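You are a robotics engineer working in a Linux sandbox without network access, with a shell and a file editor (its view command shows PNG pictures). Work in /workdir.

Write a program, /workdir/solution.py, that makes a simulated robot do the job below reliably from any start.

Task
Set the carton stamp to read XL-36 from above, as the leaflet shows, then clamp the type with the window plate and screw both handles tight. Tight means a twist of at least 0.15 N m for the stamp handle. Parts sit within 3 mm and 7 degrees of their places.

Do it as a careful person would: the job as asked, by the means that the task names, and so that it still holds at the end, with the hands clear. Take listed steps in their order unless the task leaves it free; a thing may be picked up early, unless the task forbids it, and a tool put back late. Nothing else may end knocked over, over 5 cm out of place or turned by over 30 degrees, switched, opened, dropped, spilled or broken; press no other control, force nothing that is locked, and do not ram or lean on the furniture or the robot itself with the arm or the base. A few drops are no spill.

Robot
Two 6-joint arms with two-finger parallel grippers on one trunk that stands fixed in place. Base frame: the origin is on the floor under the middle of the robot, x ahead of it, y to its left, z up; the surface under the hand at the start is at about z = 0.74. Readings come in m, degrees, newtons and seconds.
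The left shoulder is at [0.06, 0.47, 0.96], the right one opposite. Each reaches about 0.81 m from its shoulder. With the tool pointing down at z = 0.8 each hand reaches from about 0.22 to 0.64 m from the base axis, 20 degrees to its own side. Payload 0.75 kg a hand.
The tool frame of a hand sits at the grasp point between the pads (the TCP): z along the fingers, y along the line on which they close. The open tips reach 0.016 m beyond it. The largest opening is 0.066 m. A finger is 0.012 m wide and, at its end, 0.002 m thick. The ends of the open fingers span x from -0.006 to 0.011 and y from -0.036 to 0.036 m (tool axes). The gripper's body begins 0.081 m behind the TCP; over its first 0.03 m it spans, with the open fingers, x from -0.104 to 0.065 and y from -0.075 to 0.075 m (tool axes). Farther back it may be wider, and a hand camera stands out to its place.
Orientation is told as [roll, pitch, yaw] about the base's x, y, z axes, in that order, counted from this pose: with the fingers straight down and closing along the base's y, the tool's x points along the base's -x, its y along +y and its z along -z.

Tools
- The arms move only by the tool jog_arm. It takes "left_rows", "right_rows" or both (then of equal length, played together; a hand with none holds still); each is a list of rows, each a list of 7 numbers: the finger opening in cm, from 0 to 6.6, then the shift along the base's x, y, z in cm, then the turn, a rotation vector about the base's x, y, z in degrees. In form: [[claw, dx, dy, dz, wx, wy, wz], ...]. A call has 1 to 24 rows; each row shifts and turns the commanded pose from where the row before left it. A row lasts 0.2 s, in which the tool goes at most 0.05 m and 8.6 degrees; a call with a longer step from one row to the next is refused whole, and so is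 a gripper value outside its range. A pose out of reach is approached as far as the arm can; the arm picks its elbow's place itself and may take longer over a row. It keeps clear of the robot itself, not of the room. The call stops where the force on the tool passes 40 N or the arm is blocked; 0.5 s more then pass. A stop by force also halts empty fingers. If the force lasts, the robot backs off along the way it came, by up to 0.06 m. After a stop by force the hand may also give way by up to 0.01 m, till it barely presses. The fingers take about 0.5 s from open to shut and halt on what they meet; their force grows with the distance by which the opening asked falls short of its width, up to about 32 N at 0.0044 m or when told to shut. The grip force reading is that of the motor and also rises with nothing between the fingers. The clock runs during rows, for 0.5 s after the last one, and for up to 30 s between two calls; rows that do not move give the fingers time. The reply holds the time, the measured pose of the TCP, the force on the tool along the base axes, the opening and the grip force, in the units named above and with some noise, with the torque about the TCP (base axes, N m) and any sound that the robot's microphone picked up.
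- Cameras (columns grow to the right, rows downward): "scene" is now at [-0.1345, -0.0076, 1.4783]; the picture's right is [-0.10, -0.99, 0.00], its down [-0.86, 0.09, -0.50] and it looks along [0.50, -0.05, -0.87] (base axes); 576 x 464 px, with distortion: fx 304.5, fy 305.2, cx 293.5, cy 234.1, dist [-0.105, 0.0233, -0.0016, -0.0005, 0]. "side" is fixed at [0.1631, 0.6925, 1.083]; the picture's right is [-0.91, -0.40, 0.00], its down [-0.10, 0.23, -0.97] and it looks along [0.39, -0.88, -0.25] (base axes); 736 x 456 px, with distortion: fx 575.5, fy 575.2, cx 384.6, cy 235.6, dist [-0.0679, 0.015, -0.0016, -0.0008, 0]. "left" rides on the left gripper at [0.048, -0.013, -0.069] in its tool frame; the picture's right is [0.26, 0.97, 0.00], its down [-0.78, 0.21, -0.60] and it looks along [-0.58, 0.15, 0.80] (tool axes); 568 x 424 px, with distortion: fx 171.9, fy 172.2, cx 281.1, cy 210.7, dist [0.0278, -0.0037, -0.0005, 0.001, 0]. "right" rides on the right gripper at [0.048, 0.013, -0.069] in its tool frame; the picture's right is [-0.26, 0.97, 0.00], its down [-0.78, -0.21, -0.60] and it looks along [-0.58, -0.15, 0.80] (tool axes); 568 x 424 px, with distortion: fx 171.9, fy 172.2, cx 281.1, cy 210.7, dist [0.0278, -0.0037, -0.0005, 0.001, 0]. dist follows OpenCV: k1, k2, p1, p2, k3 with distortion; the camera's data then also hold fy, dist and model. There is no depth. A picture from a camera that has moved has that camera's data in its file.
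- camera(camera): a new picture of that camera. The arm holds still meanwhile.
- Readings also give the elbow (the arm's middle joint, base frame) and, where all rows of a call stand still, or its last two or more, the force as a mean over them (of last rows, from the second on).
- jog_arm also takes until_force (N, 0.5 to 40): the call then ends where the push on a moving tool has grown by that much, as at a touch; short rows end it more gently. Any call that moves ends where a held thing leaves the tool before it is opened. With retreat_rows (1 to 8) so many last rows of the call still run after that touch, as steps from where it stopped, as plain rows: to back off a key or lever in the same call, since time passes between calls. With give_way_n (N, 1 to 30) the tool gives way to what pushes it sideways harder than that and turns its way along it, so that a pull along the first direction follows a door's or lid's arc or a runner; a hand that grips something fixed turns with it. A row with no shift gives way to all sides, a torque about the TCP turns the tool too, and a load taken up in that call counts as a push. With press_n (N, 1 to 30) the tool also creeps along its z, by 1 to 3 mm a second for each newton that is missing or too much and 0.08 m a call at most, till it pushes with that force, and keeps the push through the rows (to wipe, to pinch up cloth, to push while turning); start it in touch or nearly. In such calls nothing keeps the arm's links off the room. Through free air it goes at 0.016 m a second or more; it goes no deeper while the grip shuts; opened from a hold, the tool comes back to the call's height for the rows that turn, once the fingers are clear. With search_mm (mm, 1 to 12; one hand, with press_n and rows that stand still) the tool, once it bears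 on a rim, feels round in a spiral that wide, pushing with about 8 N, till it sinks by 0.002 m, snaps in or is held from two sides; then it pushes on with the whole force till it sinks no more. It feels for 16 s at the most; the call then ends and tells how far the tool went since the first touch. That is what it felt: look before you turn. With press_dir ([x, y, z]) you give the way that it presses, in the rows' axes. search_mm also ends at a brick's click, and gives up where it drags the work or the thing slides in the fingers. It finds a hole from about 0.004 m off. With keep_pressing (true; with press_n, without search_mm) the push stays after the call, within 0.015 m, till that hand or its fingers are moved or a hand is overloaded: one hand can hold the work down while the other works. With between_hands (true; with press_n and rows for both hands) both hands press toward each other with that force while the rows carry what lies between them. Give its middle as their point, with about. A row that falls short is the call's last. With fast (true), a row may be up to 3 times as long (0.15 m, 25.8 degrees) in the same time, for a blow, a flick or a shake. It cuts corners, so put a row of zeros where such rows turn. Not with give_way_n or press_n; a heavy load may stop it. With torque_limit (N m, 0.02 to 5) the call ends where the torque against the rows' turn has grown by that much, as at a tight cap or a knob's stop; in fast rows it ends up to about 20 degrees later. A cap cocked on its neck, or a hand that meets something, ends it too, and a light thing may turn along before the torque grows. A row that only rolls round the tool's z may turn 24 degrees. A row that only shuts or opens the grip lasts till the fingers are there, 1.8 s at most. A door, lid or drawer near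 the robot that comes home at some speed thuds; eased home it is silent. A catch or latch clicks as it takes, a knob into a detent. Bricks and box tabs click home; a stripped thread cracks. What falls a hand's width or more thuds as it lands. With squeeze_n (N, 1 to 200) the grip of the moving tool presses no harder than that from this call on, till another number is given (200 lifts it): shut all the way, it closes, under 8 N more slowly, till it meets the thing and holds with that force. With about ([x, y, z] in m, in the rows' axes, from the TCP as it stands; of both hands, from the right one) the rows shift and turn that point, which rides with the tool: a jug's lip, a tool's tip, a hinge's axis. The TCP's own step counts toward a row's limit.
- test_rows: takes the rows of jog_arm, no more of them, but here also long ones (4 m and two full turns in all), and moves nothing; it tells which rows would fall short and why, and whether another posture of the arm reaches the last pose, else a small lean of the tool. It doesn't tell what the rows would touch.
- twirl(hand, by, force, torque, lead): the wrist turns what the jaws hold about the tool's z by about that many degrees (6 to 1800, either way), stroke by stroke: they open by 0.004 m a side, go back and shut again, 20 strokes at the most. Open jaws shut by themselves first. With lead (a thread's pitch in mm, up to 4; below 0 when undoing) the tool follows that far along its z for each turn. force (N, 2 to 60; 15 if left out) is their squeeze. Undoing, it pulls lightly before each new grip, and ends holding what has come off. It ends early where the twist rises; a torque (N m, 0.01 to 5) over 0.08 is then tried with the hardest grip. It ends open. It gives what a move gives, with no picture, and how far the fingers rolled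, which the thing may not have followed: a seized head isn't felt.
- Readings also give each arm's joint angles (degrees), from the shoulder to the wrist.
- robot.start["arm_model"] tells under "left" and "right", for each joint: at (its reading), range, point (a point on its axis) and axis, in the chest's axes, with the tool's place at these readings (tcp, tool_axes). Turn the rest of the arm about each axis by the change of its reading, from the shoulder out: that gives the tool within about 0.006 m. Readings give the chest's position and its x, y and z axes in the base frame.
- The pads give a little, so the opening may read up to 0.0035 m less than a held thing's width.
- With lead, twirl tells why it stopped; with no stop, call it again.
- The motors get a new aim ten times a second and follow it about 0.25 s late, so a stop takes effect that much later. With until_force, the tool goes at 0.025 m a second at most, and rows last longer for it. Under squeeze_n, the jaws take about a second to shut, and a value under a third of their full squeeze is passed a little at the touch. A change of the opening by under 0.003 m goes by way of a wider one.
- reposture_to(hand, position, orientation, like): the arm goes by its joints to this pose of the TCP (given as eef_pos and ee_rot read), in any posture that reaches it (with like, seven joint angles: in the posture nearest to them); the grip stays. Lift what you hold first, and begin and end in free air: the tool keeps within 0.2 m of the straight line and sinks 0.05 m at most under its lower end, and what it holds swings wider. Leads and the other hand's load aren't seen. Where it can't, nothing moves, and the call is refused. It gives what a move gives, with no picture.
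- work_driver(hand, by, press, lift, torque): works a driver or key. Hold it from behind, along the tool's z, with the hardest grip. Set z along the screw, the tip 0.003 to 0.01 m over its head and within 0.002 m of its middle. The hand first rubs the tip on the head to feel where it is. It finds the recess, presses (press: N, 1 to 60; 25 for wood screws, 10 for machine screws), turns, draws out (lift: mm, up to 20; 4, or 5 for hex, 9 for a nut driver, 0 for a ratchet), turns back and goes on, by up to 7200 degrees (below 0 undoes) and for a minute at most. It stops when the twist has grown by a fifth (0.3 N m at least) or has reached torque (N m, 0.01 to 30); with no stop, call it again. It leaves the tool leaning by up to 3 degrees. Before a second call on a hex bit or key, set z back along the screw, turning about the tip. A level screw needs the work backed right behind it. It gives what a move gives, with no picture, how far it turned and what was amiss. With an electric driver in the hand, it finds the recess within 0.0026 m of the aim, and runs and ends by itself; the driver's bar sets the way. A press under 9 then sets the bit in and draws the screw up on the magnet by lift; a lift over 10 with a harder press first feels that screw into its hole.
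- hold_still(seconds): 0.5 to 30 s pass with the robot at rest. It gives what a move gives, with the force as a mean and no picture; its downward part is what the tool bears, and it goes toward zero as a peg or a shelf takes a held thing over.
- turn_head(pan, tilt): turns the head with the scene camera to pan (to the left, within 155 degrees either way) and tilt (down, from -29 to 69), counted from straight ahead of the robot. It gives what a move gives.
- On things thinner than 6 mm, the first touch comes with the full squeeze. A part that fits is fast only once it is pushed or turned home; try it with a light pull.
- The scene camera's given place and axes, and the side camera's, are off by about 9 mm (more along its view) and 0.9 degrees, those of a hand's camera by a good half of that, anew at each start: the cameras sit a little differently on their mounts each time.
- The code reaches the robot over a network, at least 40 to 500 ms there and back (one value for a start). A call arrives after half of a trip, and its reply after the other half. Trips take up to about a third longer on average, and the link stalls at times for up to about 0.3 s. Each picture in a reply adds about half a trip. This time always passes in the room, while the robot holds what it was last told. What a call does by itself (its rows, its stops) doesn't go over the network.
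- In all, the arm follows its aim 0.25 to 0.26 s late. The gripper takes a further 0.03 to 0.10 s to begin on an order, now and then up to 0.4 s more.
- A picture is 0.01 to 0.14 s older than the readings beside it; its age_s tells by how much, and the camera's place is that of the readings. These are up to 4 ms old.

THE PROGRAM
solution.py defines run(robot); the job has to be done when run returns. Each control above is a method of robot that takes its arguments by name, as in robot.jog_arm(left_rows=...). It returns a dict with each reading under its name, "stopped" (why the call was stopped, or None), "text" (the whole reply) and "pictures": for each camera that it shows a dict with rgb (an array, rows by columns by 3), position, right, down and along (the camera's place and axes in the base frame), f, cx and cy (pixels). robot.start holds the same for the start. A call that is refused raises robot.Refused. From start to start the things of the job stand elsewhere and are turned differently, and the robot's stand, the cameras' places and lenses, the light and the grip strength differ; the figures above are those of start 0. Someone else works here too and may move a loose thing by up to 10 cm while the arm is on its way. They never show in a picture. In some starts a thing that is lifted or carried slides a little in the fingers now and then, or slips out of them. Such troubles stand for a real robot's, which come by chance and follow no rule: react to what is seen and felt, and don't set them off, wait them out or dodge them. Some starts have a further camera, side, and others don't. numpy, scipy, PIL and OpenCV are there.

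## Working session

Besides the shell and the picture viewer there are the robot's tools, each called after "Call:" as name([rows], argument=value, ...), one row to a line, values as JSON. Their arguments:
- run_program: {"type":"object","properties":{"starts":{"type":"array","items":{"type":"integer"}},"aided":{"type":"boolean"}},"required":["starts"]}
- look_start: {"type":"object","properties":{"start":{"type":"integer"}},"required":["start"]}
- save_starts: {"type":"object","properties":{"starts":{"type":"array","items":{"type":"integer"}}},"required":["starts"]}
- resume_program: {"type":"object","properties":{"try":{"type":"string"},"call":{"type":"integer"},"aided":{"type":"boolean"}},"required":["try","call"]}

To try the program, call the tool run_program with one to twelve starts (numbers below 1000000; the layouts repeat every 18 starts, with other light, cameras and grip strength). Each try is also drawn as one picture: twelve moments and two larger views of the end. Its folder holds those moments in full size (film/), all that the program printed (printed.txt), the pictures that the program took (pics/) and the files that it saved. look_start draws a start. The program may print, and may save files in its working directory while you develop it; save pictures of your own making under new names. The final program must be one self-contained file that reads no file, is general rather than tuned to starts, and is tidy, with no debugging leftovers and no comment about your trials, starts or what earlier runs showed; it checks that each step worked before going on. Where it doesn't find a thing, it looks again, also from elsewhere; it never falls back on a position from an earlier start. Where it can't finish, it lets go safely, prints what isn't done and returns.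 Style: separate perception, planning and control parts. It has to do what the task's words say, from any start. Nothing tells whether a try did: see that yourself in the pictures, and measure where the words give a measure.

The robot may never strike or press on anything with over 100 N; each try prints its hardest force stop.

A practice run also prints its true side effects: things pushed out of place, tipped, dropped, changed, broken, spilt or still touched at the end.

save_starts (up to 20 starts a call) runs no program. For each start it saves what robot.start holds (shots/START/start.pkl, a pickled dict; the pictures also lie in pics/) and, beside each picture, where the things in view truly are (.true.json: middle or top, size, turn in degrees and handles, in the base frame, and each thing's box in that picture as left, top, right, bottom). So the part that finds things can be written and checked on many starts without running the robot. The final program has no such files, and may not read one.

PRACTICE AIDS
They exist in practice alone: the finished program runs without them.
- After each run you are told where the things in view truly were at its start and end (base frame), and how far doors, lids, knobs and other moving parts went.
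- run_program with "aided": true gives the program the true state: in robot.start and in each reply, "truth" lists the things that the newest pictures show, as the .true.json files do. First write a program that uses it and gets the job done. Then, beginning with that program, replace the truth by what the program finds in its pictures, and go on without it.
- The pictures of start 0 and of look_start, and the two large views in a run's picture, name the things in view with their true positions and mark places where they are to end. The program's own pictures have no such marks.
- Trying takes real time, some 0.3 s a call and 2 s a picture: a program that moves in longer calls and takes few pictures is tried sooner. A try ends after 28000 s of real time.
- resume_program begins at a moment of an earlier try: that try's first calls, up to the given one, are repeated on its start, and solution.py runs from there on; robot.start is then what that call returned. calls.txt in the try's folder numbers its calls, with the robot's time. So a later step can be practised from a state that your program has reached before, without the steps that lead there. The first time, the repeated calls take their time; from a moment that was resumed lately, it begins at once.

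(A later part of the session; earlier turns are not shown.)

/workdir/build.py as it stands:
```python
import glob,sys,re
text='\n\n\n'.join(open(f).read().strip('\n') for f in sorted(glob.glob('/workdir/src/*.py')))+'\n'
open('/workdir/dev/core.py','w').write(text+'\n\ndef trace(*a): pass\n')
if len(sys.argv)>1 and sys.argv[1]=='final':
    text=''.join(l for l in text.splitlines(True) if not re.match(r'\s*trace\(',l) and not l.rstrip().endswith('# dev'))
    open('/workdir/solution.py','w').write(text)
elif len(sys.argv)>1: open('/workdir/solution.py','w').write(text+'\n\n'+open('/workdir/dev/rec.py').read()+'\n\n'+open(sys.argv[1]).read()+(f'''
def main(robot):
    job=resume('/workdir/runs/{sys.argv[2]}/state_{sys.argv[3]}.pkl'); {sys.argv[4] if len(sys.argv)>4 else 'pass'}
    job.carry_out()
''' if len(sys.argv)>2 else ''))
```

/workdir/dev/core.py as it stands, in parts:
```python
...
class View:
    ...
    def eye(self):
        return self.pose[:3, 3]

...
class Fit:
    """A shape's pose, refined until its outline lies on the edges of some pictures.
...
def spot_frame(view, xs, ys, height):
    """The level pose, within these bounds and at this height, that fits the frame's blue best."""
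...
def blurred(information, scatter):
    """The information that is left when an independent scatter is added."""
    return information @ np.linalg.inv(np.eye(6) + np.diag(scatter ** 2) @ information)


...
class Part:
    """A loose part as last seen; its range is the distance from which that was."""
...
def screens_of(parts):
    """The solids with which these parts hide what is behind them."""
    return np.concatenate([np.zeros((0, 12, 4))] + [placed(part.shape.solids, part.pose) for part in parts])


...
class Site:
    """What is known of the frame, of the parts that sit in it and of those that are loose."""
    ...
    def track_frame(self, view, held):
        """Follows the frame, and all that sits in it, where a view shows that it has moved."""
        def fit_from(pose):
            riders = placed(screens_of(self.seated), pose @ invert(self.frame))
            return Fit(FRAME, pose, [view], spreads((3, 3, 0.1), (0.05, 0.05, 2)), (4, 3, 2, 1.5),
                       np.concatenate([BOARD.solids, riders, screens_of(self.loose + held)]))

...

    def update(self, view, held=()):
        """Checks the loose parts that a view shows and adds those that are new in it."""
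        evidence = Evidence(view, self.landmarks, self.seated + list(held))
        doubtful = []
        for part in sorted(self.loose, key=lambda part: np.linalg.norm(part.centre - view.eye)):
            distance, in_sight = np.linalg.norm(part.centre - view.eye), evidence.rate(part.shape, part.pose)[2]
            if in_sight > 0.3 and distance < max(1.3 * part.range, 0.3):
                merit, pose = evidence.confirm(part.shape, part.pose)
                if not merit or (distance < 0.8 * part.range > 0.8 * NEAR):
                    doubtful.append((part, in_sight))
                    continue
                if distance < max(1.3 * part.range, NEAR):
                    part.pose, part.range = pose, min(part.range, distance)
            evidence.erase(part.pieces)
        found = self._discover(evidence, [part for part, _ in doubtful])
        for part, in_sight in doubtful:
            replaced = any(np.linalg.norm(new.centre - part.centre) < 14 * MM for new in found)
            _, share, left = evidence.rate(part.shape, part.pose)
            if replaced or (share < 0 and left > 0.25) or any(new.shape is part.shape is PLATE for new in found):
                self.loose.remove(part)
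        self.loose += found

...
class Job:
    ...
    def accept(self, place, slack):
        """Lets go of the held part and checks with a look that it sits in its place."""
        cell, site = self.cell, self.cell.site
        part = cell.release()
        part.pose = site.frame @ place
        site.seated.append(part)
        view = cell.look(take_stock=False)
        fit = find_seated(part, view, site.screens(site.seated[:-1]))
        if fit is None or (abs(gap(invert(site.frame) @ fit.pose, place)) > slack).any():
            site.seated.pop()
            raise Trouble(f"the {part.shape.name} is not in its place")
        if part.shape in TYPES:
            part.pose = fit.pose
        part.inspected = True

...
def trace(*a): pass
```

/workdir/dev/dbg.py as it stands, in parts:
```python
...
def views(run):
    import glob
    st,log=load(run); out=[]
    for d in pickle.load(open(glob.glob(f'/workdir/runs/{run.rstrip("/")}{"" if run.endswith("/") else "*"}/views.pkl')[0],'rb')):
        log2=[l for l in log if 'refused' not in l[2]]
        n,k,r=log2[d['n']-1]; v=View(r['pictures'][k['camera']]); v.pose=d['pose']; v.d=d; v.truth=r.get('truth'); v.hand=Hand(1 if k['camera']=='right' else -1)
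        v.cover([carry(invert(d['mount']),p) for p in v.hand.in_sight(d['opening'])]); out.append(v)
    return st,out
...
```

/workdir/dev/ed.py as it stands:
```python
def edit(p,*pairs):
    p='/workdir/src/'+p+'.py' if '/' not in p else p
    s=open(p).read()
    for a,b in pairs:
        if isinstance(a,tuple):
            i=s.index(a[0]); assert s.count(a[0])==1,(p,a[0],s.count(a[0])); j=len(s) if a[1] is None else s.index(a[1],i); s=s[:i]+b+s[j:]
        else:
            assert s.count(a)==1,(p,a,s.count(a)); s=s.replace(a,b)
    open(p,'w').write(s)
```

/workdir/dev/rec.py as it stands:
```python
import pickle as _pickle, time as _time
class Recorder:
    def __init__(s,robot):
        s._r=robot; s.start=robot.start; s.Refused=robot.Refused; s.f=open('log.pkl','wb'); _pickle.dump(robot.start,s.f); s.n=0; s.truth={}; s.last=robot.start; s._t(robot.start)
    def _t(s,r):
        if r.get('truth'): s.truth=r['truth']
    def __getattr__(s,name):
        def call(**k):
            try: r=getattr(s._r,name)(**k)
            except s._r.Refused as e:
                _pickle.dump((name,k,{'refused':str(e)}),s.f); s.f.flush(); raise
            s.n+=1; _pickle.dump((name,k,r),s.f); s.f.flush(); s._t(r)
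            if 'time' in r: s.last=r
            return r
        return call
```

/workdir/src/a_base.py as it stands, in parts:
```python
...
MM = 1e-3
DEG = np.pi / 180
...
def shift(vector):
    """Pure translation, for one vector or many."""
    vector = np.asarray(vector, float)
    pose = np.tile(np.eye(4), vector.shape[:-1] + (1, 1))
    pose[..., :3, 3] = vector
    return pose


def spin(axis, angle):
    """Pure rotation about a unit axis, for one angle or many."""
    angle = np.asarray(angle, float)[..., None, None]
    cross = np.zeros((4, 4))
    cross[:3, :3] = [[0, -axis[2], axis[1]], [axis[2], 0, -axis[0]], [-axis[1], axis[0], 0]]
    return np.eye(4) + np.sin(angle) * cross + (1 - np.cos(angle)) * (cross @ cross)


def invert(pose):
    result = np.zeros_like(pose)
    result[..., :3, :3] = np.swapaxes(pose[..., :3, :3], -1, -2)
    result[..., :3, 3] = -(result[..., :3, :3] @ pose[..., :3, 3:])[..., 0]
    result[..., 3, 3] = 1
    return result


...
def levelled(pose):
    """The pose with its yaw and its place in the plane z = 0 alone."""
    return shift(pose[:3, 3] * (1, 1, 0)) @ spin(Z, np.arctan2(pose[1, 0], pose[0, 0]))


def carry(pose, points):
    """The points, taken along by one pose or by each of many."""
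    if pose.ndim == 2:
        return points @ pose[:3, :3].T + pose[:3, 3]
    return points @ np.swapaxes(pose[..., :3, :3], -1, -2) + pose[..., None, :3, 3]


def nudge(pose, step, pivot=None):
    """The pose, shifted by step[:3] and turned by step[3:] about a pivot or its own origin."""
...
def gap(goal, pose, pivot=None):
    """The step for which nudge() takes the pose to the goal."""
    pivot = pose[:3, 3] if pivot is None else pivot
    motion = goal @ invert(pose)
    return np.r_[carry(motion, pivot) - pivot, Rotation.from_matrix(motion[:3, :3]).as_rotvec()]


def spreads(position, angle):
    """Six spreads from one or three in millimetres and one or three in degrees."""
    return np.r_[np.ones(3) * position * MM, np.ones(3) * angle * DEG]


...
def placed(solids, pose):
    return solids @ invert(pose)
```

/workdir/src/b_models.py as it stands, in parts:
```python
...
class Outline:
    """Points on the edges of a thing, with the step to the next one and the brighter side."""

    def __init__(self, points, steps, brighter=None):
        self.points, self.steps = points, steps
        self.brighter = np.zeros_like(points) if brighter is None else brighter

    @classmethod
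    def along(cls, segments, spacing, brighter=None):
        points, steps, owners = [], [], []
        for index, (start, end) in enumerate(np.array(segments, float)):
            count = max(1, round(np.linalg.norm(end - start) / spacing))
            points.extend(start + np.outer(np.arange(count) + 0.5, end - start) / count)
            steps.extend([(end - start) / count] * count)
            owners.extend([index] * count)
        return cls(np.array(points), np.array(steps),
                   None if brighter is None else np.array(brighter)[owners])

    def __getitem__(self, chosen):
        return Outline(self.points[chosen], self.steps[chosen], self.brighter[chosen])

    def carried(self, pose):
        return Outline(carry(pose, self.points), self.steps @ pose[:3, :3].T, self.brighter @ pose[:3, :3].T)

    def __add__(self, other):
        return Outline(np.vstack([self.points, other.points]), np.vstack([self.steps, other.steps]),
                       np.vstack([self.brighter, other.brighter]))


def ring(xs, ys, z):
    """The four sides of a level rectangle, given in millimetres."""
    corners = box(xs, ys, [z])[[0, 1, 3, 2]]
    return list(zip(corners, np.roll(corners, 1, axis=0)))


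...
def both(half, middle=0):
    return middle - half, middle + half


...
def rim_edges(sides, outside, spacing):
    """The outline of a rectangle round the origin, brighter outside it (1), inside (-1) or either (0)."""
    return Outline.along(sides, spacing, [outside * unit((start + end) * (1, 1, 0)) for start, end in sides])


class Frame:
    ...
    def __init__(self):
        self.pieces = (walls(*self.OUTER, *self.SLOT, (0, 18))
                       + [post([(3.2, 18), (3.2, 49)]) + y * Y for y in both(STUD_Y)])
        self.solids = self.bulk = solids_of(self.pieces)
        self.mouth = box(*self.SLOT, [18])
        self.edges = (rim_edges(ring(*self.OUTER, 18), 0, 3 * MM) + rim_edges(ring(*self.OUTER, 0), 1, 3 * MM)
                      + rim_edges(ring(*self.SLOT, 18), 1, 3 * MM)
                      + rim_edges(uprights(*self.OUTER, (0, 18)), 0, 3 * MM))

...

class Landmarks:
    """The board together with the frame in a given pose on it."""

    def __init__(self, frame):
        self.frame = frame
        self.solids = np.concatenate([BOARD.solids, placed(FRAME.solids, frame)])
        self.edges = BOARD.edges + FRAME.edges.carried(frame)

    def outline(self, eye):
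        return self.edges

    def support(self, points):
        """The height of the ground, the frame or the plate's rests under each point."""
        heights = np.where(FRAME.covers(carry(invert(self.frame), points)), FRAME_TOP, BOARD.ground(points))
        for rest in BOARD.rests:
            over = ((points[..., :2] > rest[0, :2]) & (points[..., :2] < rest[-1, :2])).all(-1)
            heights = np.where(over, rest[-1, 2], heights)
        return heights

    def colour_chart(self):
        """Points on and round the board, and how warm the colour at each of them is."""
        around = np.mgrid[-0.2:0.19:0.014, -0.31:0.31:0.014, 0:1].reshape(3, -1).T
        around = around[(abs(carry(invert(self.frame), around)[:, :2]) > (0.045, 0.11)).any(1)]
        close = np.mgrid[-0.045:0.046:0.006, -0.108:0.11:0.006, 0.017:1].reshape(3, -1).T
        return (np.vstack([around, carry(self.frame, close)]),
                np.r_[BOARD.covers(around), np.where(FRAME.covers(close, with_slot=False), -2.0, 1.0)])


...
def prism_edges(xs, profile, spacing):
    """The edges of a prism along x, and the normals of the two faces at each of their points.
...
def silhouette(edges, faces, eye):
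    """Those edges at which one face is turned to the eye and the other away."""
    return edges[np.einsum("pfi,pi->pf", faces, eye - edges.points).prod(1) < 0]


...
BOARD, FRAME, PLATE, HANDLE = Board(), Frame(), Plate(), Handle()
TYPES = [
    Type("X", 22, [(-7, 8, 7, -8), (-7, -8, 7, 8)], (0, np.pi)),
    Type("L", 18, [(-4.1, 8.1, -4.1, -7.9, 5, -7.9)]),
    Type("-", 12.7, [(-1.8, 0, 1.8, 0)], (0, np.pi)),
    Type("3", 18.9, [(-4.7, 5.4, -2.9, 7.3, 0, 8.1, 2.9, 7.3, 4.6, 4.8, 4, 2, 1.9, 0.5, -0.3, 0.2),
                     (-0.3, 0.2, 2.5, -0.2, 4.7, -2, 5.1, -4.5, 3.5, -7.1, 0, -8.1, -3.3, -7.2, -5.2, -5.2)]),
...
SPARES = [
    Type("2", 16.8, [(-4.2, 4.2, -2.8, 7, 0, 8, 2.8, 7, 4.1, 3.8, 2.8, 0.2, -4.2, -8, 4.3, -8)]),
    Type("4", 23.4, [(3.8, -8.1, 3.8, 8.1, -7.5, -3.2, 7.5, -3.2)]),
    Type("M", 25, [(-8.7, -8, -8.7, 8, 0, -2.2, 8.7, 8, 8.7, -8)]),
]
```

View /workdir/tmp/a.png

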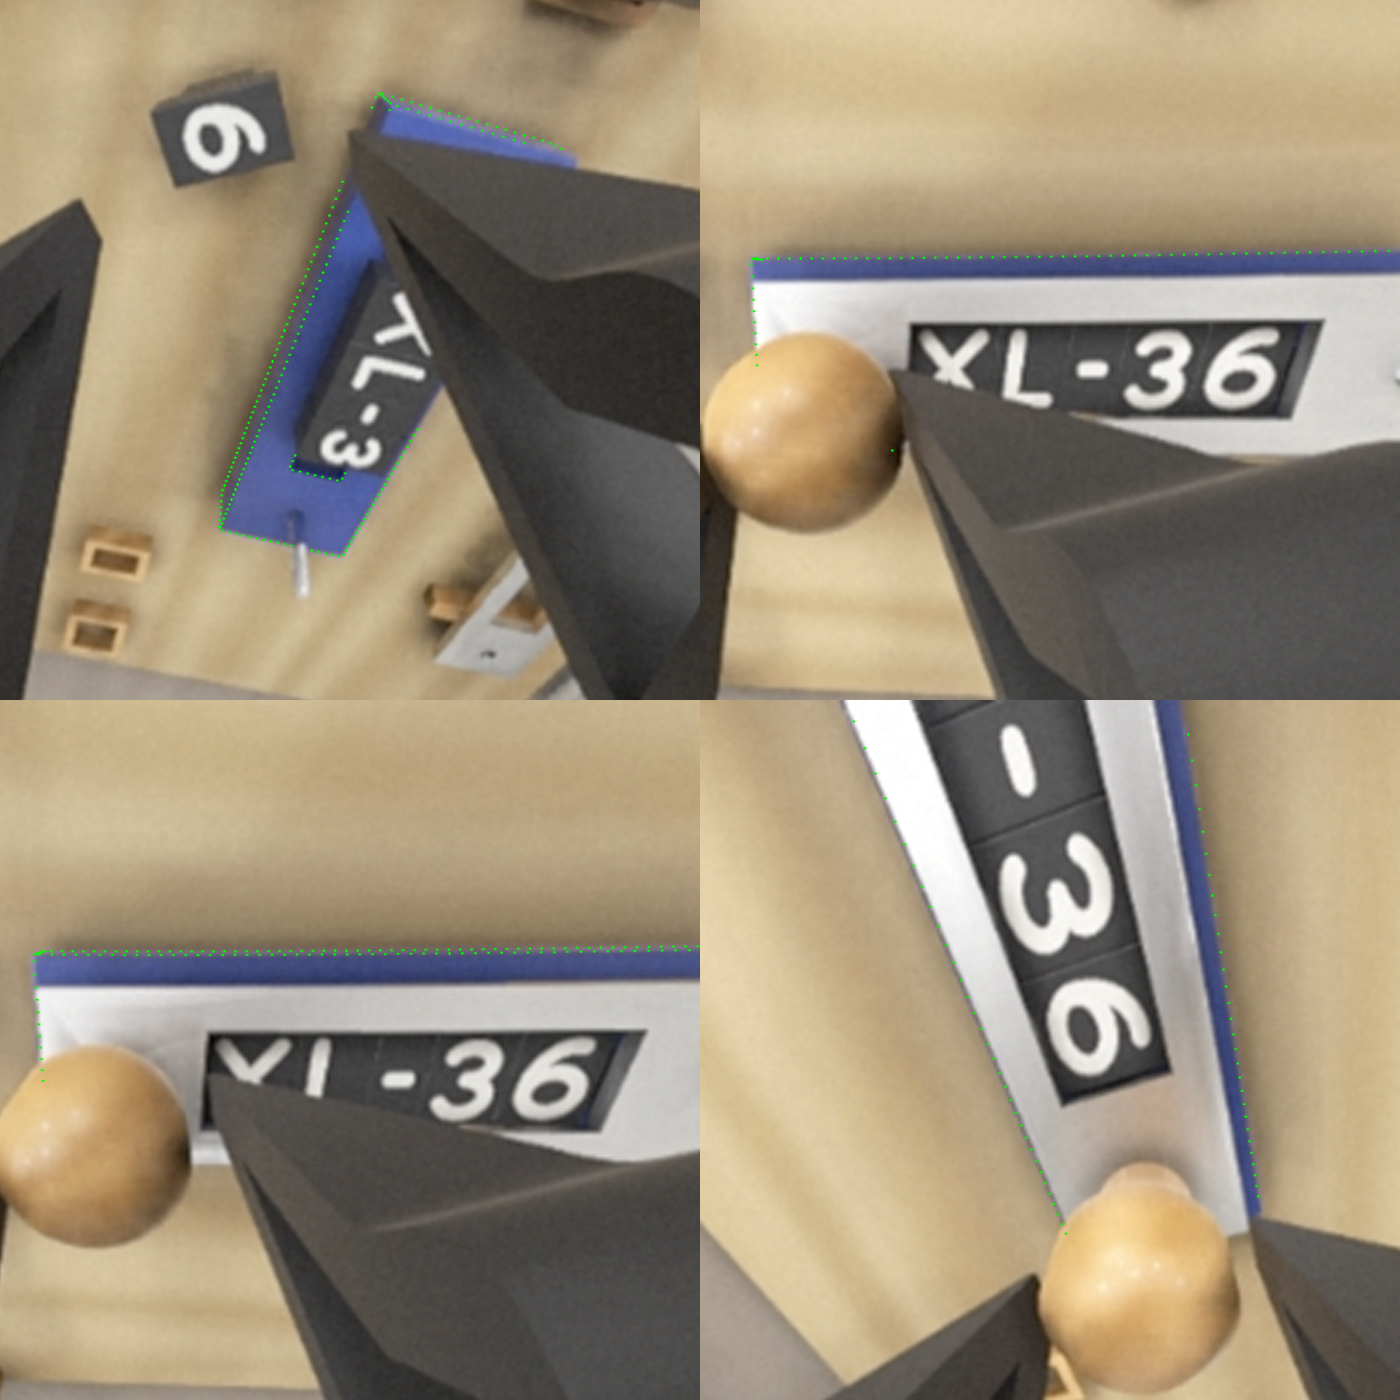

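```bash
cd /workdir; cat > tmp/e.py <<'E'
import sys; sys.path.insert(0,'/workdir/dev')
from ed import edit
edit('b_models',
(('''        self.edges = (rim_edges(ring(*self.OUTER, 18), 0''','''    @classmethod
    def covers(cls, points, with_slot'''),
'''        self.edges, self.faces = prism_edges(self.OUTER[0], [(90, 0), (90, 18), (-90, 18), (-90, 0)], 3 * MM)
        self.slot_edges = rim_edges(ring(*self.SLOT, 18), 1, 3 * MM)

    def outline(self, eye):
        return silhouette(self.edges, self.faces, eye) + self.slot_edges

'''),
(('class Landmarks:','    def support(self'),
'''class Assembly:
    """Some (shape, pose) members, taken as one thing."""

    def __init__(self, members):
        self.members = members
        self.solids = np.concatenate([placed(shape.solids, pose) for shape, pose in members])

    def outline(self, eye):
        first, *others = [shape.outline(carry(invert(pose), eye)).carried(pose) for shape, pose in self.members]
        return sum(others, first)


class Landmarks(Assembly):
    """The board together with the frame in a given pose on it."""

    def __init__(self, frame):
        super().__init__([(BOARD, np.eye(4)), (FRAME, frame)])
        self.frame = frame

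'''),
('''brighter outside it (1), inside (-1) or either (0)."""''','''brighter outside it (1) or inside (-1)."""'''))
edit('d_parts',
(('        def fit_from(pose):','    def update(self, view'),
'''        riders = [(part.shape, invert(self.frame) @ part.pose) for part in self.seated]
        stamp = Assembly([(FRAME, np.eye(4))] + [rider for rider in riders if rider[0] is PLATE])
        hidden, others = Assembly([(FRAME, np.eye(4))] + riders).solids, screens_of(self.loose + held)

        def fit_from(pose):
            return Fit(stamp, pose, [view], spreads((3, 3, 0.1), (0.05, 0.05, 2)), (4, 3, 2, 1.5),
                       np.concatenate([BOARD.solids, placed(hidden, pose), others]))

        def merit(fit):
            return 2 * fit.matched - fit.expected

        def best_along(fit):
            slid = max((fit_from(fit.pose @ shift(step * MM * Y)) for step in (-20, -12, -6, 6, 12, 20)), key=merit)
            return slid if merit(slid) > merit(fit) + 14 else fit

        fit = fit_from(self.frame)
        if fit.share < 0.7 and fit.expected > 50:
            guesses = [nudge(self.frame, sign * step * spreads(7, 5)) for step in np.eye(6)[[0, 5]] for sign in (1, -1)]
            found = max(map(fit_from, guesses + [spot_frame(view, both(0.28), both(0.33), 0)]), key=merit)
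            fit = found if merit(found) > merit(fit) + 30 else fit
        if fit.share < 0.92:
            fit = best_along(fit)
        step = gap(fit.pose, self.frame)
        trace("frame", "%.2f/%d" % (fit.share, fit.matched), step[[0, 1, 5]] / (MM, MM, DEG), step @ blurred(fit.information, spreads(0.25, 0.15)) @ step)
        if fit.share > 0.7 and fit.matched > 40 and step @ blurred(fit.information, spreads(0.25, 0.15)) @ step > 9:
            self.landmarks = Landmarks(levelled(fit.pose))
            for part, (_, pose) in zip(self.seated, riders):
                part.pose = self.frame @ pose

'''))
edit('i_job',('''        if part.shape in TYPES:
            part.pose = fit.pose''','''        if part.shape is not HANDLE:
            part.pose = fit.pose'''))
E
python tmp/e.py; python build.py
cat > tmp/f2.py <<'E'
import sys; sys.path.insert(0,'/workdir/dev')
from dbg import *
SH={s.name:s for s in [HANDLE,PLATE]+TYPES+SPARES}
for run in ('018','019'):
  st,V=views(run)
  for i,v in enumerate(V):
    d=v.d; out=[]
    for G in (np.eye(4),shift([0,.009,0]),shift([.004,-.003,0])@spin(Z,3*DEG),shift([.02,.03,0])@spin(Z,11*DEG)):
        s=Site(shift([.52,-.12,.751])); s.landmarks=Landmarks(G)
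        s.seated=[Part(SH[n],G@p) for n,p in d['seated']]; s.loose=[Part(SH[n],p) for n,p,_ in d['loose']]
        T=[]; core.trace=lambda *a:T.append(a); t=time.time()
        s.track_frame(v,[Part(SH[d['held'][0]],d['held'][1])] if d['held'] else [])
        out.append('%8s %5.1f %5.1f %5.1f'%(T[0][1],*(gap(s.frame,np.eye(4))[[0,1,5]]/(MM,MM,DEG))))
    print(run,'%2d'%i,len(d['seated']),' | '.join(out),'%.2f'%(time.time()-t))
E
python tmp/f2.py
```

```text
018  0 0  0.82/70   0.0   0.0   0.0 |  0.53/31   0.0   9.0   0.0 |  0.72/67   1.0   0.0   0.5 |  0.53/31  20.0  30.0  11.0 0.17
018  1 0 0.73/121   0.0   0.0   0.0 | 0.99/116   0.0  -0.0  -0.2 | 0.99/116   0.0  -0.0  -0.2 | 0.99/116   0.0  -0.0  -0.2 0.11
018  2 0 0.98/125   0.0   0.0   0.0 | 0.97/124   0.0   0.0   0.0 | 0.98/123   0.0   0.0   0.0 | 0.97/124   0.0   0.0   0.0 0.13
018  3 0 0.98/128   0.0   0.0   0.0 | 0.99/129   0.0   0.0  -0.0 | 0.99/129   0.0   0.0  -0.0 | 0.99/129   0.0   0.0  -0.0 0.12
018  4 0 0.98/144   0.0   0.0   0.0 | 0.98/144  -0.0   0.0  -0.0 | 0.98/144  -0.0   0.0  -0.0 | 0.98/144  -0.0   0.0  -0.0 0.12
018  5 1 0.94/151   0.0   0.0   0.0 | 0.94/151  -0.0   0.0  -0.0 | 0.94/149   0.0   0.0  -0.0 | 0.94/151  -0.0   0.0  -0.0 0.12
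018  6 1  0.72/59   0.0   0.0   0.0 |  1.00/52   0.1  -0.0  -0.2 |  1.00/52   0.1  -0.0  -0.2 |   0.22/4  20.0  30.0  11.0 0.04
018  7 1  0.72/81   0.0   0.0   0.0 |  0.71/78  -0.0   0.3  -0.3 |  0.71/77  -0.0   0.3  -0.2 |  0.81/69  -0.0  11.9  -0.3 0.19
018  8 1 0.93/117   0.0   0.0   0.0 | 0.93/117   0.0   0.0  -0.0 | 0.93/114   0.0   0.0  -0.0 | 0.93/117   0.0   0.0  -0.0 0.13
018  9 1 0.99/134   0.0   0.0   0.0 | 0.99/134  -0.0  -0.0  -0.0 | 0.99/133  -0.0  -0.0  -0.0 | 0.99/133  -0.0  -0.0  -0.0 0.12
018 10 1 0.98/134   0.0   0.0   0.0 | 0.99/135  -0.0  -0.0  -0.0 | 0.98/133  -0.0  -0.0  -0.0 | 0.98/133  -0.0  -0.0  -0.0 0.12
018 11 2 0.94/150   0.0   0.0   0.0 | 0.94/148  -0.0   0.0  -0.0 | 0.94/147  -0.0   0.0  -0.0 | 0.94/148  -0.0   0.0  -0.0 0.12
018 12 2  0.71/43   0.0   0.0   0.0 |  0.74/54   0.9   0.3  -0.9 |  0.70/46   4.0  -3.0   3.0 |   0.20/9  20.0  30.0  11.0 0.06
018 13 2  0.61/30   0.0   0.0   0.0 |  0.52/35   0.0   9.0   0.0 |  0.55/36   4.0  -3.0   3.0 |  0.33/18  20.0  30.0  11.0 0.18
018 14 2 0.96/123   0.0   0.0   0.0 | 0.94/122   0.0   0.0   0.0 | 0.90/120   0.0  -0.0   0.0 | 0.96/122   0.0  -0.0   0.0 0.14
018 15 2 0.96/107   0.0   0.0   0.0 | 0.94/108   0.0   0.0   0.0 | 0.96/106   0.0   0.0   0.0 | 0.96/106   0.0   0.0   0.0 0.13
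018 16 2 0.93/100   0.0   0.0   0.0 | 0.93/100   0.0   0.1   0.0 |  0.93/99   0.0   0.1   0.0 |  0.93/99   0.0   0.1   0.0 0.13
018 17 3 0.99/148   0.0   0.0   0.0 | 0.96/147  -0.0   0.0  -0.0 | 0.94/145  -0.0  -0.0  -0.0 | 0.99/147  -0.0  -0.0  -0.0 0.13
018 18 3   0.00/0   0.0   0.0   0.0 |   0.00/0   0.0   9.0   0.0 |   0.00/0   4.0  -3.0   3.0 |   0.00/0  20.0  30.0  11.0 0.01
018 19 3   0.00/0   0.0   0.0   0.0 |   0.00/0   0.0   9.0   0.0 |   0.00/0   4.0  -3.0   3.0 |   0.00/0  20.0  30.0  11.0 0.00
018 20 3 0.71/139   0.0   0.0   0.0 | 0.94/124  -0.1   0.1  -0.0 | 0.94/124  -0.1   0.1  -0.0 | 0.94/124  -0.1   0.1  -0.0 0.16
018 21 3  0.80/52   0.0   0.0   0.0 |  1.00/34   0.0   9.0   0.0 |  0.72/57   3.0  -0.0  -0.4 |  1.00/34  20.0  30.0  11.0 0.11
018 22 3  0.90/27   0.0   0.0   0.0 |  0.92/32   0.0   9.0   0.0 |  1.00/25   4.0  -3.0   3.0 |   0.19/6  20.0  30.0  11.0 0.05
018 23 3  0.81/55   0.0   0.0   0.0 |  0.97/34   0.0   9.0   0.0 |  0.55/43   4.0  -3.0   3.0 |  0.97/34  20.0  30.0  11.0 0.12
018 24 3  0.96/95   0.0   0.0   0.0 |  0.94/95   0.0   0.1   0.0 |  0.90/93   0.0   0.0   0.0 |  0.90/93   0.0   0.0   0.0 0.23
018 25 3  0.99/88   0.0   0.0   0.0 |  0.99/88   0.0   0.0   0.0 |  1.00/88   0.0  -0.0   0.0 |  1.00/88   0.0  -0.0   0.0 0.13
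018 26 3  0.97/83   0.0   0.0   0.0 |  0.98/82   0.0   0.1   0.1 |  0.97/83   0.0   0.1   0.1 |  0.97/83   0.0   0.1   0.1 0.13
018 27 4 0.99/119   0.0   0.0   0.0 | 0.99/119   0.0   0.1   0.0 | 0.94/118   0.0   0.1   0.0 | 0.94/118   0.0   0.1   0.0 0.14
018 28 4   0.00/0   0.0   0.0   0.0 |   0.00/0   0.0   9.0   0.0 |   0.00/0   4.0  -3.0   3.0 |   0.00/0  20.0  30.0  11.0 0.00
018 29 4  0.87/52   0.0   0.0   0.0 |  0.84/53   1.0  -0.0   0.3 |  0.81/52   1.1  -0.0   0.8 |   0.08/3  20.0  30.0  11.0 0.09
018 30 4 0.81/115   0.0   0.0   0.0 |  0.96/79   0.0  -0.0  -0.0 |  0.96/79   0.0  -0.0  -0.0 |  0.96/79   0.0  -0.0  -0.0 0.15
018 31 4  0.70/28   0.0   0.0   0.0 |   0.38/8   0.0   9.0   0.0 |  0.78/38   4.0  -3.0   3.0 |   0.00/0  20.0  30.0  11.0 0.04
018 32 4   0.00/0   0.0   0.0   0.0 |   0.00/0   0.0   9.0   0.0 |   0.00/0   4.0  -3.0   3.0 |   0.00/0  20.0  30.0  11.0 0.00
018 33 4   0.00/0   0.0   0.0   0.0 |   0.00/0   0.0   9.0   0.0 |   0.00/0   4.0  -3.0   3.0 |   0.00/0  20.0  30.0  11.0 0.00
018 34 4   0.00/0   0.0   0.0   0.0 |   0.00/0   0.0   9.0   0.0 |   0.00/0   4.0  -3.0   3.0 |   0.00/0  20.0  30.0  11.0 0.00
018 35 4  0.74/25   0.0   0.0   0.0 |  0.69/22   0.0   9.0   0.0 |  0.89/24   4.0  -3.0   3.0 |   0.13/6  20.0  30.0  11.0 0.13
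018 36 4   0.00/0   0.0   0.0   0.0 |   0.00/0   0.0   9.0   0.0 |   0.00/0   4.0  -3.0   3.0 |   0.00/0  20.0  30.0  11.0 0.00
018 37 4   0.71/5   0.0   0.0   0.0 |   0.57/8   0.0   9.0   0.0 |   0.00/0   4.0  -3.0   3.0 |   0.07/1  20.0  30.0  11.0 0.05
018 38 4   0.00/0   0.0   0.0   0.0 |   0.00/0   0.0   9.0   0.0 |   0.00/0   4.0  -3.0   3.0 |   0.00/0  20.0  30.0  11.0 0.00
018 39 4  0.71/33   0.0   0.0   0.0 |  0.67/32   0.0   9.0   0.0 |  0.67/38   4.0  -3.0   3.0 |  0.51/26  20.0  30.0  11.0 0.19
018 40 4  0.78/67   0.0   0.0   0.0 |  0.98/59  -0.2   0.1   0.0 |  0.78/81   1.2   0.1   0.0 |  0.98/59  -0.2   0.1   0.0 0.12
018 41 4 0.73/101   0.0   0.0   0.0 |  0.94/74   0.1   0.0   0.0 |  0.94/74   0.1   0.0   0.0 |  0.94/74   0.1   0.0   0.0 0.14
018 42 4  0.78/32   0.0   0.0   0.0 |  0.39/15   0.0   9.0   0.0 |  0.80/40   1.6   1.1   0.1 |   0.11/2  20.0  30.0  11.0 0.04
018 43 4   0.00/0   0.0   0.0   0.0 |   0.00/0   0.0   9.0   0.0 |   0.00/0   4.0  -3.0   3.0 |   0.00/0  20.0  30.0  11.0 0.00
018 44 4   0.00/0   0.0   0.0   0.0 |   0.00/0   0.0   9.0   0.0 |   0.00/0   4.0  -3.0   3.0 |   0.00/0  20.0  30.0  11.0 0.00
018 45 4   0.00/0   0.0   0.0   0.0 |   0.00/0   0.0   9.0   0.0 |   0.00/0   4.0  -3.0   3.0 |   0.00/0  20.0  30.0  11.0 0.00
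018 46 4  0.74/24   0.0   0.0   0.0 |  0.72/22   0.0   9.0   0.0 |  0.85/22   4.0  -3.0   3.0 |   0.06/1  20.0  30.0  11.0 0.06
018 47 4   0.00/0   0.0   0.0   0.0 |   0.00/0   0.0   9.0   0.0 |   0.00/0   4.0  -3.0   3.0 |   0.00/0  20.0  30.0  11.0 0.00
018 48 4   0.83/5   0.0   0.0   0.0 |  0.67/10   0.0   9.0   0.0 |   0.00/0   4.0  -3.0   3.0 |   0.23/3  20.0  30.0  11.0 0.04
018 49 4   0.00/0   0.0   0.0   0.0 |   0.00/0   0.0   9.0   0.0 |   0.00/0   4.0  -3.0   3.0 |   0.00/0  20.0  30.0  11.0 0.00
018 50 4  0.72/32   0.0   0.0   0.0 |  0.70/30   0.0   9.0   0.0 |  0.72/40   3.0   0.1   0.0 |  0.46/24  20.0  30.0  11.0 0.10
018 51 4  0.86/88   0.0   0.0   0.0 |  1.00/62  -0.2  -0.0   0.0 |  0.74/78   1.2   0.0  -0.0 |  1.00/62  -0.2  -0.0   0.0 0.14
018 52 4  0.67/95   0.0   0.0   0.0 |  0.95/77   0.0  -0.1   0.0 |  0.95/77   0.0  -0.1   0.0 |  0.95/77   0.0  -0.1   0.0 0.14
018 53 4  0.36/17   0.0   0.0   0.0 |   0.33/7   0.0   9.0   0.0 |  0.68/20   4.0  -3.0   3.0 |   0.00/0  20.0  30.0  11.0 0.04
018 54 4   0.00/0   0.0   0.0   0.0 |   0.00/0   0.0   9.0   0.0 |   0.00/0   4.0  -3.0   3.0 |   0.00/0  20.0  30.0  11.0 0.00
018 55 4   0.00/0   0.0   0.0   0.0 |   0.00/0   0.0   9.0   0.0 |   0.00/0   4.0  -3.0   3.0 |   0.00/0  20.0  30.0  11.0 0.00
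018 56 4   0.00/0   0.0   0.0   0.0 |   0.00/0   0.0   9.0   0.0 |   0.00/0   4.0  -3.0   3.0 |   0.00/0  20.0  30.0  11.0 0.00
018 57 4  0.74/25   0.0   0.0   0.0 |  0.63/20   0.0   9.0   0.0 |  0.93/24   4.0  -3.0   3.0 |   0.00/0  20.0  30.0  11.0 0.06
018 58 4   0.00/0   0.0   0.0   0.0 |   0.00/0   0.0   9.0   0.0 |   0.00/0   4.0  -3.0   3.0 |   0.00/0  20.0  30.0  11.0 0.00
018 59 4   0.67/4   0.0   0.0   0.0 |   0.64/9   0.0   9.0   0.0 |   0.00/0   4.0  -3.0   3.0 |   0.08/1  20.0  30.0  11.0 0.06
018 60 4   0.00/0   0.0   0.0   0.0 |   0.00/0   0.0   9.0   0.0 |   0.00/0   4.0  -3.0   3.0 |   0.00/0  20.0  30.0  11.0 0.00
018 61 4  0.73/33   0.0   0.0   0.0 |  0.87/30   0.0   9.0   0.0 |  0.67/37   4.0  -3.0   3.0 |  0.87/30  20.0  30.0  11.0 0.23
018 62 4  0.74/62   0.0   0.0   0.0 |  0.97/58  -0.2   0.1  -0.0 |  0.74/75   1.3   0.1   0.0 |  0.97/58  -0.2   0.1  -0.0 0.13
018 63 4 0.77/108   0.0   0.0   0.0 |  0.94/75   0.0   0.0   0.0 |  0.94/75   0.0   0.0   0.0 |  0.94/75   0.0   0.0   0.0 0.13
018 64 4  0.74/30   0.0   0.0   0.0 |   0.43/9   0.0   9.0   0.0 |  0.78/39   4.0  -3.0   3.0 |   0.11/2  20.0  30.0  11.0 0.04
018 65 4   0.00/0   0.0   0.0   0.0 |   0.00/0   0.0   9.0   0.0 |   0.00/0   4.0  -3.0   3.0 |   0.00/0  20.0  30.0  11.0 0.00
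018 66 4   0.00/0   0.0   0.0   0.0 |   0.00/0   0.0   9.0   0.0 |   0.00/0   4.0  -3.0   3.0 |   0.00/0  20.0  30.0  11.0 0.00
018 67 4   0.00/0   0.0   0.0   0.0 |   0.00/0   0.0   9.0   0.0 |   0.00/0   4.0  -3.0   3.0 |   0.00/0  20.0  30.0  11.0 0.00
018 68 4  0.55/15   0.0   0.0   0.0 |  0.62/21   0.0   9.0   0.0 |  0.56/16   4.0  -3.0   3.0 |   0.05/1  20.0  30.0  11.0 0.05
018 69 4   0.00/0   0.0   0.0   0.0 |   0.00/0   0.0   9.0   0.0 |   0.00/0   4.0  -3.0   3.0 |   0.00/0  20.0  30.0  11.0 0.00
018 70 4   0.86/6   0.0   0.0   0.0 |   0.45/5   0.0   9.0   0.0 |   0.00/0   4.0  -3.0   3.0 |   0.00/0  20.0  30.0  11.0 0.03
018 71 4   0.00/0   0.0   0.0   0.0 |   0.00/0   0.0   9.0   0.0 |   0.00/0   4.0  -3.0   3.0 |   0.00/0  20.0  30.0  11.0 0.00
018 72 4  0.68/32   0.0   0.0   0.0 |  0.61/32   0.0   9.0   0.0 |  0.69/38   4.0  -3.0   3.0 |  0.34/17  20.0  30.0  11.0 0.20
018 73 4  0.77/67   0.0   0.0   0.0 |  0.98/61  -0.2   0.1  -0.0 |  0.75/78   1.2   0.1   0.1 |  0.98/61  -0.2   0.1  -0.0 0.12
018 74 4 0.76/107   0.0   0.0   0.0 |  0.95/77   0.0  -0.0  -0.0 |  0.95/77   0.0  -0.0  -0.0 |  0.95/77   0.0  -0.0  -0.0 0.15
018 75 4  0.37/19   0.0   0.0   0.0 |  0.48/10   0.0   9.0   0.0 |  0.67/19   4.0  -3.0   3.0 |   0.30/3  20.0  30.0  11.0 0.03
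018 76 4   0.00/0   0.0   0.0   0.0 |   0.00/0   0.0   9.0   0.0 |   0.00/0   4.0  -3.0   3.0 |   0.00/0  20.0  30.0  11.0 0.00
018 77 4   0.00/0   0.0   0.0   0.0 |   0.00/0   0.0   9.0   0.0 |   0.00/0   4.0  -3.0   3.0 |   0.00/0  20.0  30.0  11.0 0.00
018 78 4   0.00/0   0.0   0.0   0.0 |   0.00/0   0.0   9.0   0.0 |   0.00/0   4.0  -3.0   3.0 |   0.00/0  20.0  30.0  11.0 0.00
018 79 4  0.77/26   0.0   0.0   0.0 |  0.63/20   0.0   9.0   0.0 |  0.61/16   4.0  -3.0   3.0 |   0.03/0  20.0  30.0  11.0 0.05
018 80 4   0.00/0   0.0   0.0   0.0 |   0.00/0   0.0   9.0   0.0 |   0.00/0   4.0  -3.0   3.0 |   0.00/0  20.0  30.0  11.0 0.00
018 81 4   1.00/6   0.0   0.0   0.0 |   0.30/3   0.0   9.0   0.0 |   0.00/0   4.0  -3.0   3.0 |   0.08/1  20.0  30.0  11.0 0.04
018 82 4   0.00/0   0.0   0.0   0.0 |   0.00/0   0.0   9.0   0.0 |   0.00/0   4.0  -3.0   3.0 |   0.00/0  20.0  30.0  11.0 0.00
018 83 4  0.69/32   0.0   0.0   0.0 |  0.67/32   0.0   9.0   0.0 |  0.71/40   2.9   0.2   0.0 |  0.89/29  20.0  30.0  11.0 0.23
018 84 4  0.78/66   0.0   0.0   0.0 |  0.97/58  -0.3   0.1   0.0 |  0.78/81   1.2   0.1  -0.0 |  0.97/58  -0.3   0.1   0.0 0.12
018 85 4 0.80/112   0.0   0.0   0.0 |  0.96/77   0.0  -0.0   0.0 |  0.96/77   0.0  -0.0   0.0 |  0.96/77   0.0  -0.0   0.0 0.15
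018 86 4  0.71/28   0.0   0.0   0.0 |   0.33/7   0.0   9.0   0.0 |  0.75/37   4.0  -3.0   3.0 |   0.00/0  20.0  30.0  11.0 0.03
018 87 4   0.00/0   0.0   0.0   0.0 |   0.00/0   0.0   9.0   0.0 |   0.00/0   4.0  -3.0   3.0 |   0.00/0  20.0  30.0  11.0 0.00
018 88 4   0.00/0   0.0   0.0   0.0 |   0.00/0   0.0   9.0   0.0 |   0.00/0   4.0  -3.0   3.0 |   0.00/0  20.0  30.0  11.0 0.00
018 89 4   0.00/0   0.0   0.0   0.0 |   0.00/0   0.0   9.0   0.0 |   0.00/0   4.0  -3.0   3.0 |   0.00/0  20.0  30.0  11.0 0.00
018 90 4  0.63/20   0.0   0.0   0.0 |  0.62/19   0.0   9.0   0.0 |  0.93/24   4.0  -3.0   3.0 |   0.07/2  20.0  30.0  11.0 0.06
018 91 4   0.00/0   0.0   0.0   0.0 |   0.00/0   0.0   9.0   0.0 |   0.00/0   4.0  -3.0   3.0 |   0.00/0  20.0  30.0  11.0 0.00
018 92 4   0.83/5   0.0   0.0   0.0 |   0.50/6   0.0   9.0   0.0 |   0.00/0   4.0  -3.0   3.0 |   0.08/1  20.0  30.0  11.0 0.03
018 93 4   0.00/0   0.0   0.0   0.0 |   0.00/0   0.0   9.0   0.0 |   0.00/0   4.0  -3.0   3.0 |   0.00/0  20.0  30.0  11.0 0.00
018 94 4  0.69/32   0.0   0.0   0.0 |  0.64/36   0.0   9.0   0.0 |  0.67/39   4.0  -3.0   3.0 |  0.45/23  20.0  30.0  11.0 0.08
018 95 4  0.72/60   0.0   0.0   0.0 |  0.97/58  -0.2   0.1  -0.0 |  0.75/76   1.2   0.1   0.1 |  0.97/58  -0.2   0.1  -0.0 0.11
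018 96 4 0.77/109   0.0   0.0   0.0 |  0.96/79   0.0  -0.1   0.0 |  0.96/79   0.0  -0.1   0.0 |  0.96/79   0.0  -0.1   0.0 0.13
018 97 4  0.74/31   0.0   0.0   0.0 |  0.77/17   0.0   9.0   0.0 |  0.57/21   4.0  -3.0   3.0 |   0.00/0  20.0  30.0  11.0 0.04
018 98 4   0.00/0   0.0   0.0   0.0 |   0.00/0   0.0   9.0   0.0 |   0.00/0   4.0  -3.0   3.0 |   0.00/0  20.0  30.0  11.0 0.00
018 99 4   0.00/0   0.0   0.0   0.0 |   0.00/0   0.0   9.0   0.0 |   0.00/0   4.0  -3.0   3.0 |   0.00/0  20.0  30.0  11.0 0.00
018 100 4   0.00/0   0.0   0.0   0.0 |   0.00/0   0.0   9.0   0.0 |   0.00/0   4.0  -3.0   3.0 |   0.00/0  20.0  30.0  11.0 0.00
018 101 4  0.74/25   0.0   0.0   0.0 |  0.60/19   0.0   9.0   0.0 |  0.89/24   4.0  -3.0   3.0 |   0.00/0  20.0  30.0  11.0 0.06
018 102 4   0.00/0   0.0   0.0   0.0 |   0.00/0   0.0   9.0   0.0 |   0.00/0   4.0  -3.0   3.0 |   0.00/0  20.0  30.0  11.0 0.00
018 103 4   0.83/5   0.0   0.0   0.0 |   0.50/7   0.0   9.0   0.0 |   0.00/0   4.0  -3.0   3.0 |   0.00/0  20.0  30.0  11.0 0.03
018 104 4   0.00/0   0.0   0.0   0.0 |   0.00/0   0.0   9.0   0.0 |   0.00/0   4.0  -3.0   3.0 |   0.00/0  20.0  30.0  11.0 0.00
018 105 4  0.71/32   0.0   0.0   0.0 |  0.60/34   0.0   9.0   0.0 |  0.70/40   2.8   0.1   0.1 |  0.29/13  20.0  30.0  11.0 0.08
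019  0 4   0.00/0   0.0   0.0   0.0 |   0.00/0   0.0   9.0   0.0 |   0.00/0   4.0  -3.0   3.0 |   0.00/0  20.0  30.0  11.0 0.00
019  1 4   0.98/7   0.0   0.0   0.0 |   0.57/8   0.0   9.0   0.0 |  0.88/19   4.0  -3.0   3.0 |   0.49/8  20.0  30.0  11.0 0.07
019  2 4  0.69/29   0.0   0.0   0.0 |  0.66/28   0.0   9.0   0.0 |  0.63/38   4.0  -3.0   3.0 |  0.66/28  20.0  30.0  11.0 0.24
019  3 4  0.86/67   0.0   0.0   0.0 |  0.85/56  -0.4   0.3   0.3 |  0.64/51   4.0  -3.0   3.0 |  0.85/56  -0.4   0.3   0.3 0.22
019  4 4  0.77/95   0.0   0.0   0.0 |  0.99/75  -0.1   0.1  -0.0 |  0.99/75  -0.1   0.1  -0.0 |  0.99/75  -0.1   0.1  -0.0 0.13
019  5 4  0.85/65   0.0   0.0   0.0 |  0.78/49  -0.5  -0.3   0.3 |  0.89/55  -0.7  -0.3   0.6 |  0.78/49  -0.5  -0.3   0.3 0.24
019  6 4  0.98/92   0.0   1.2   0.0 |  0.99/89   0.0   1.1   0.0 |  0.98/88   0.0   1.2   0.0 |  0.98/88   0.0   1.2   0.0 0.14
019  7 4  0.95/75   0.0   0.0   0.0 |  0.97/73  -0.0  -0.0   0.0 |  0.97/74  -0.0  -0.0   0.1 |  0.97/74  -0.0  -0.0   0.1 0.11
019  8 4  0.97/71   0.0   0.0   0.0 |  1.00/70  -0.0  -0.0   0.1 |  0.97/71  -0.0  -0.0   0.1 |  0.97/71  -0.0  -0.0   0.1 0.11
019  9 5  0.98/96   0.0   0.0   0.0 |  1.00/95   0.0  -0.0   0.0 |  0.98/96   0.0  -0.1   0.0 |  0.98/96   0.0  -0.1   0.0 0.13
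019 10 5  0.52/43   0.0   0.0   0.0 |  0.69/34   0.0   9.0   0.0 |  0.87/62  -0.9  19.0   0.4 |  0.41/30  20.0  30.0  11.0 0.24
019 11 5  0.69/31   0.0   0.0   0.0 |  0.72/33   0.0   9.0   0.0 |  0.42/20   4.0  -3.0   3.0 |   0.28/5  20.0  30.0  11.0 0.04
019 12 5  1.00/86   0.0   0.0   0.0 |  1.00/86   0.0   0.0  -0.0 |  1.00/85   0.0  -0.0   0.0 |  1.00/85   0.0  -0.0   0.0 0.16
019 13 5  0.99/79   0.0   0.0   0.0 |  0.93/60   0.0   9.0   0.0 |  0.99/78   0.0  -0.0   0.0 |  0.99/78   0.0  -0.0   0.0 0.17
019 14 5  0.97/68   0.0   0.0   0.0 |  0.94/60   0.0   9.0   0.0 |  0.89/63   0.0  -3.3  -0.0 |  0.89/63   0.0  -3.3  -0.0 0.27
019 15 6 0.85/323   0.7   0.8   0.2 | 0.87/278   0.7   0.8   0.2 | 0.87/278   0.7   0.8   0.2 | 0.87/278   0.7   0.8   0.2 0.62
019 16 6  0.71/10   0.0   0.0   0.0 |  0.71/10   0.0   9.0   0.0 |   0.00/0   4.0  -3.0   3.0 |   0.00/0  20.0  30.0  11.0 0.00
019 17 6  0.95/61   1.1  -6.1   0.1 |  0.55/35   0.0   9.0   0.0 |  0.98/63   1.1  -2.2   0.1 |   0.26/5  20.0  30.0  11.0 0.05
019 18 6 0.93/310   0.0   0.0   0.0 | 0.82/270  -0.0   3.7  -0.1 | 0.83/266  -0.0   3.7  -0.1 | 0.83/266  -0.0   3.7  -0.1 0.58
019 19 6 0.98/334   0.0   0.0   0.0 | 0.83/283   0.0   3.9  -0.0 | 0.99/315   0.0   0.1  -0.0 | 0.99/315   0.0   0.1  -0.0 0.57
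019 20 6 0.97/327   0.0   0.0   0.0 | 0.84/285  -0.0   4.2  -0.0 | 0.98/310  -0.0   0.1  -0.0 | 0.98/310  -0.0   0.1  -0.0 0.53
019 21 7 0.83/294   0.0   0.0   0.0 | 0.83/294  -0.1   0.1  -0.0 | 0.80/267  -0.0   0.2   0.0 | 0.80/267  -0.0   0.2   0.0 0.61
019 22 7   0.00/0   0.0   0.0   0.0 |   0.00/0   0.0   9.0   0.0 |   0.00/0   4.0  -3.0   3.0 |   0.00/0  20.0  30.0  11.0 0.00
019 23 7  0.58/48   0.0   0.0   0.0 |  0.66/22   0.0   9.0   0.0 |  0.41/29   4.0  -3.0   3.0 |   0.14/5  20.0  30.0  11.0 0.26
019 24 7 0.89/293   0.0   0.0   0.0 | 0.92/291  -0.0   0.4   0.1 | 0.90/259  -0.0   0.3   0.1 | 0.89/293  -0.0   0.4   0.1 0.39
019 25 7 0.88/268   0.0   0.0   0.0 | 0.88/273   0.0   2.2   0.1 | 0.89/278   0.1   0.4   0.1 | 0.89/278   0.1   0.4   0.1 0.35
019 26 7 0.83/245   0.0   0.0   0.0 | 0.82/236  -0.0   2.1   0.1 | 0.83/211   0.0  -0.6   0.1 | 0.79/232   0.0  -5.4   0.1 0.36
019 27 8 0.78/214   0.0   0.0   0.0 | 0.77/219   0.1   2.0  -0.2 | 0.80/203   0.1  -0.9  -0.2 | 0.79/231   0.0   0.1  -0.2 0.34
```

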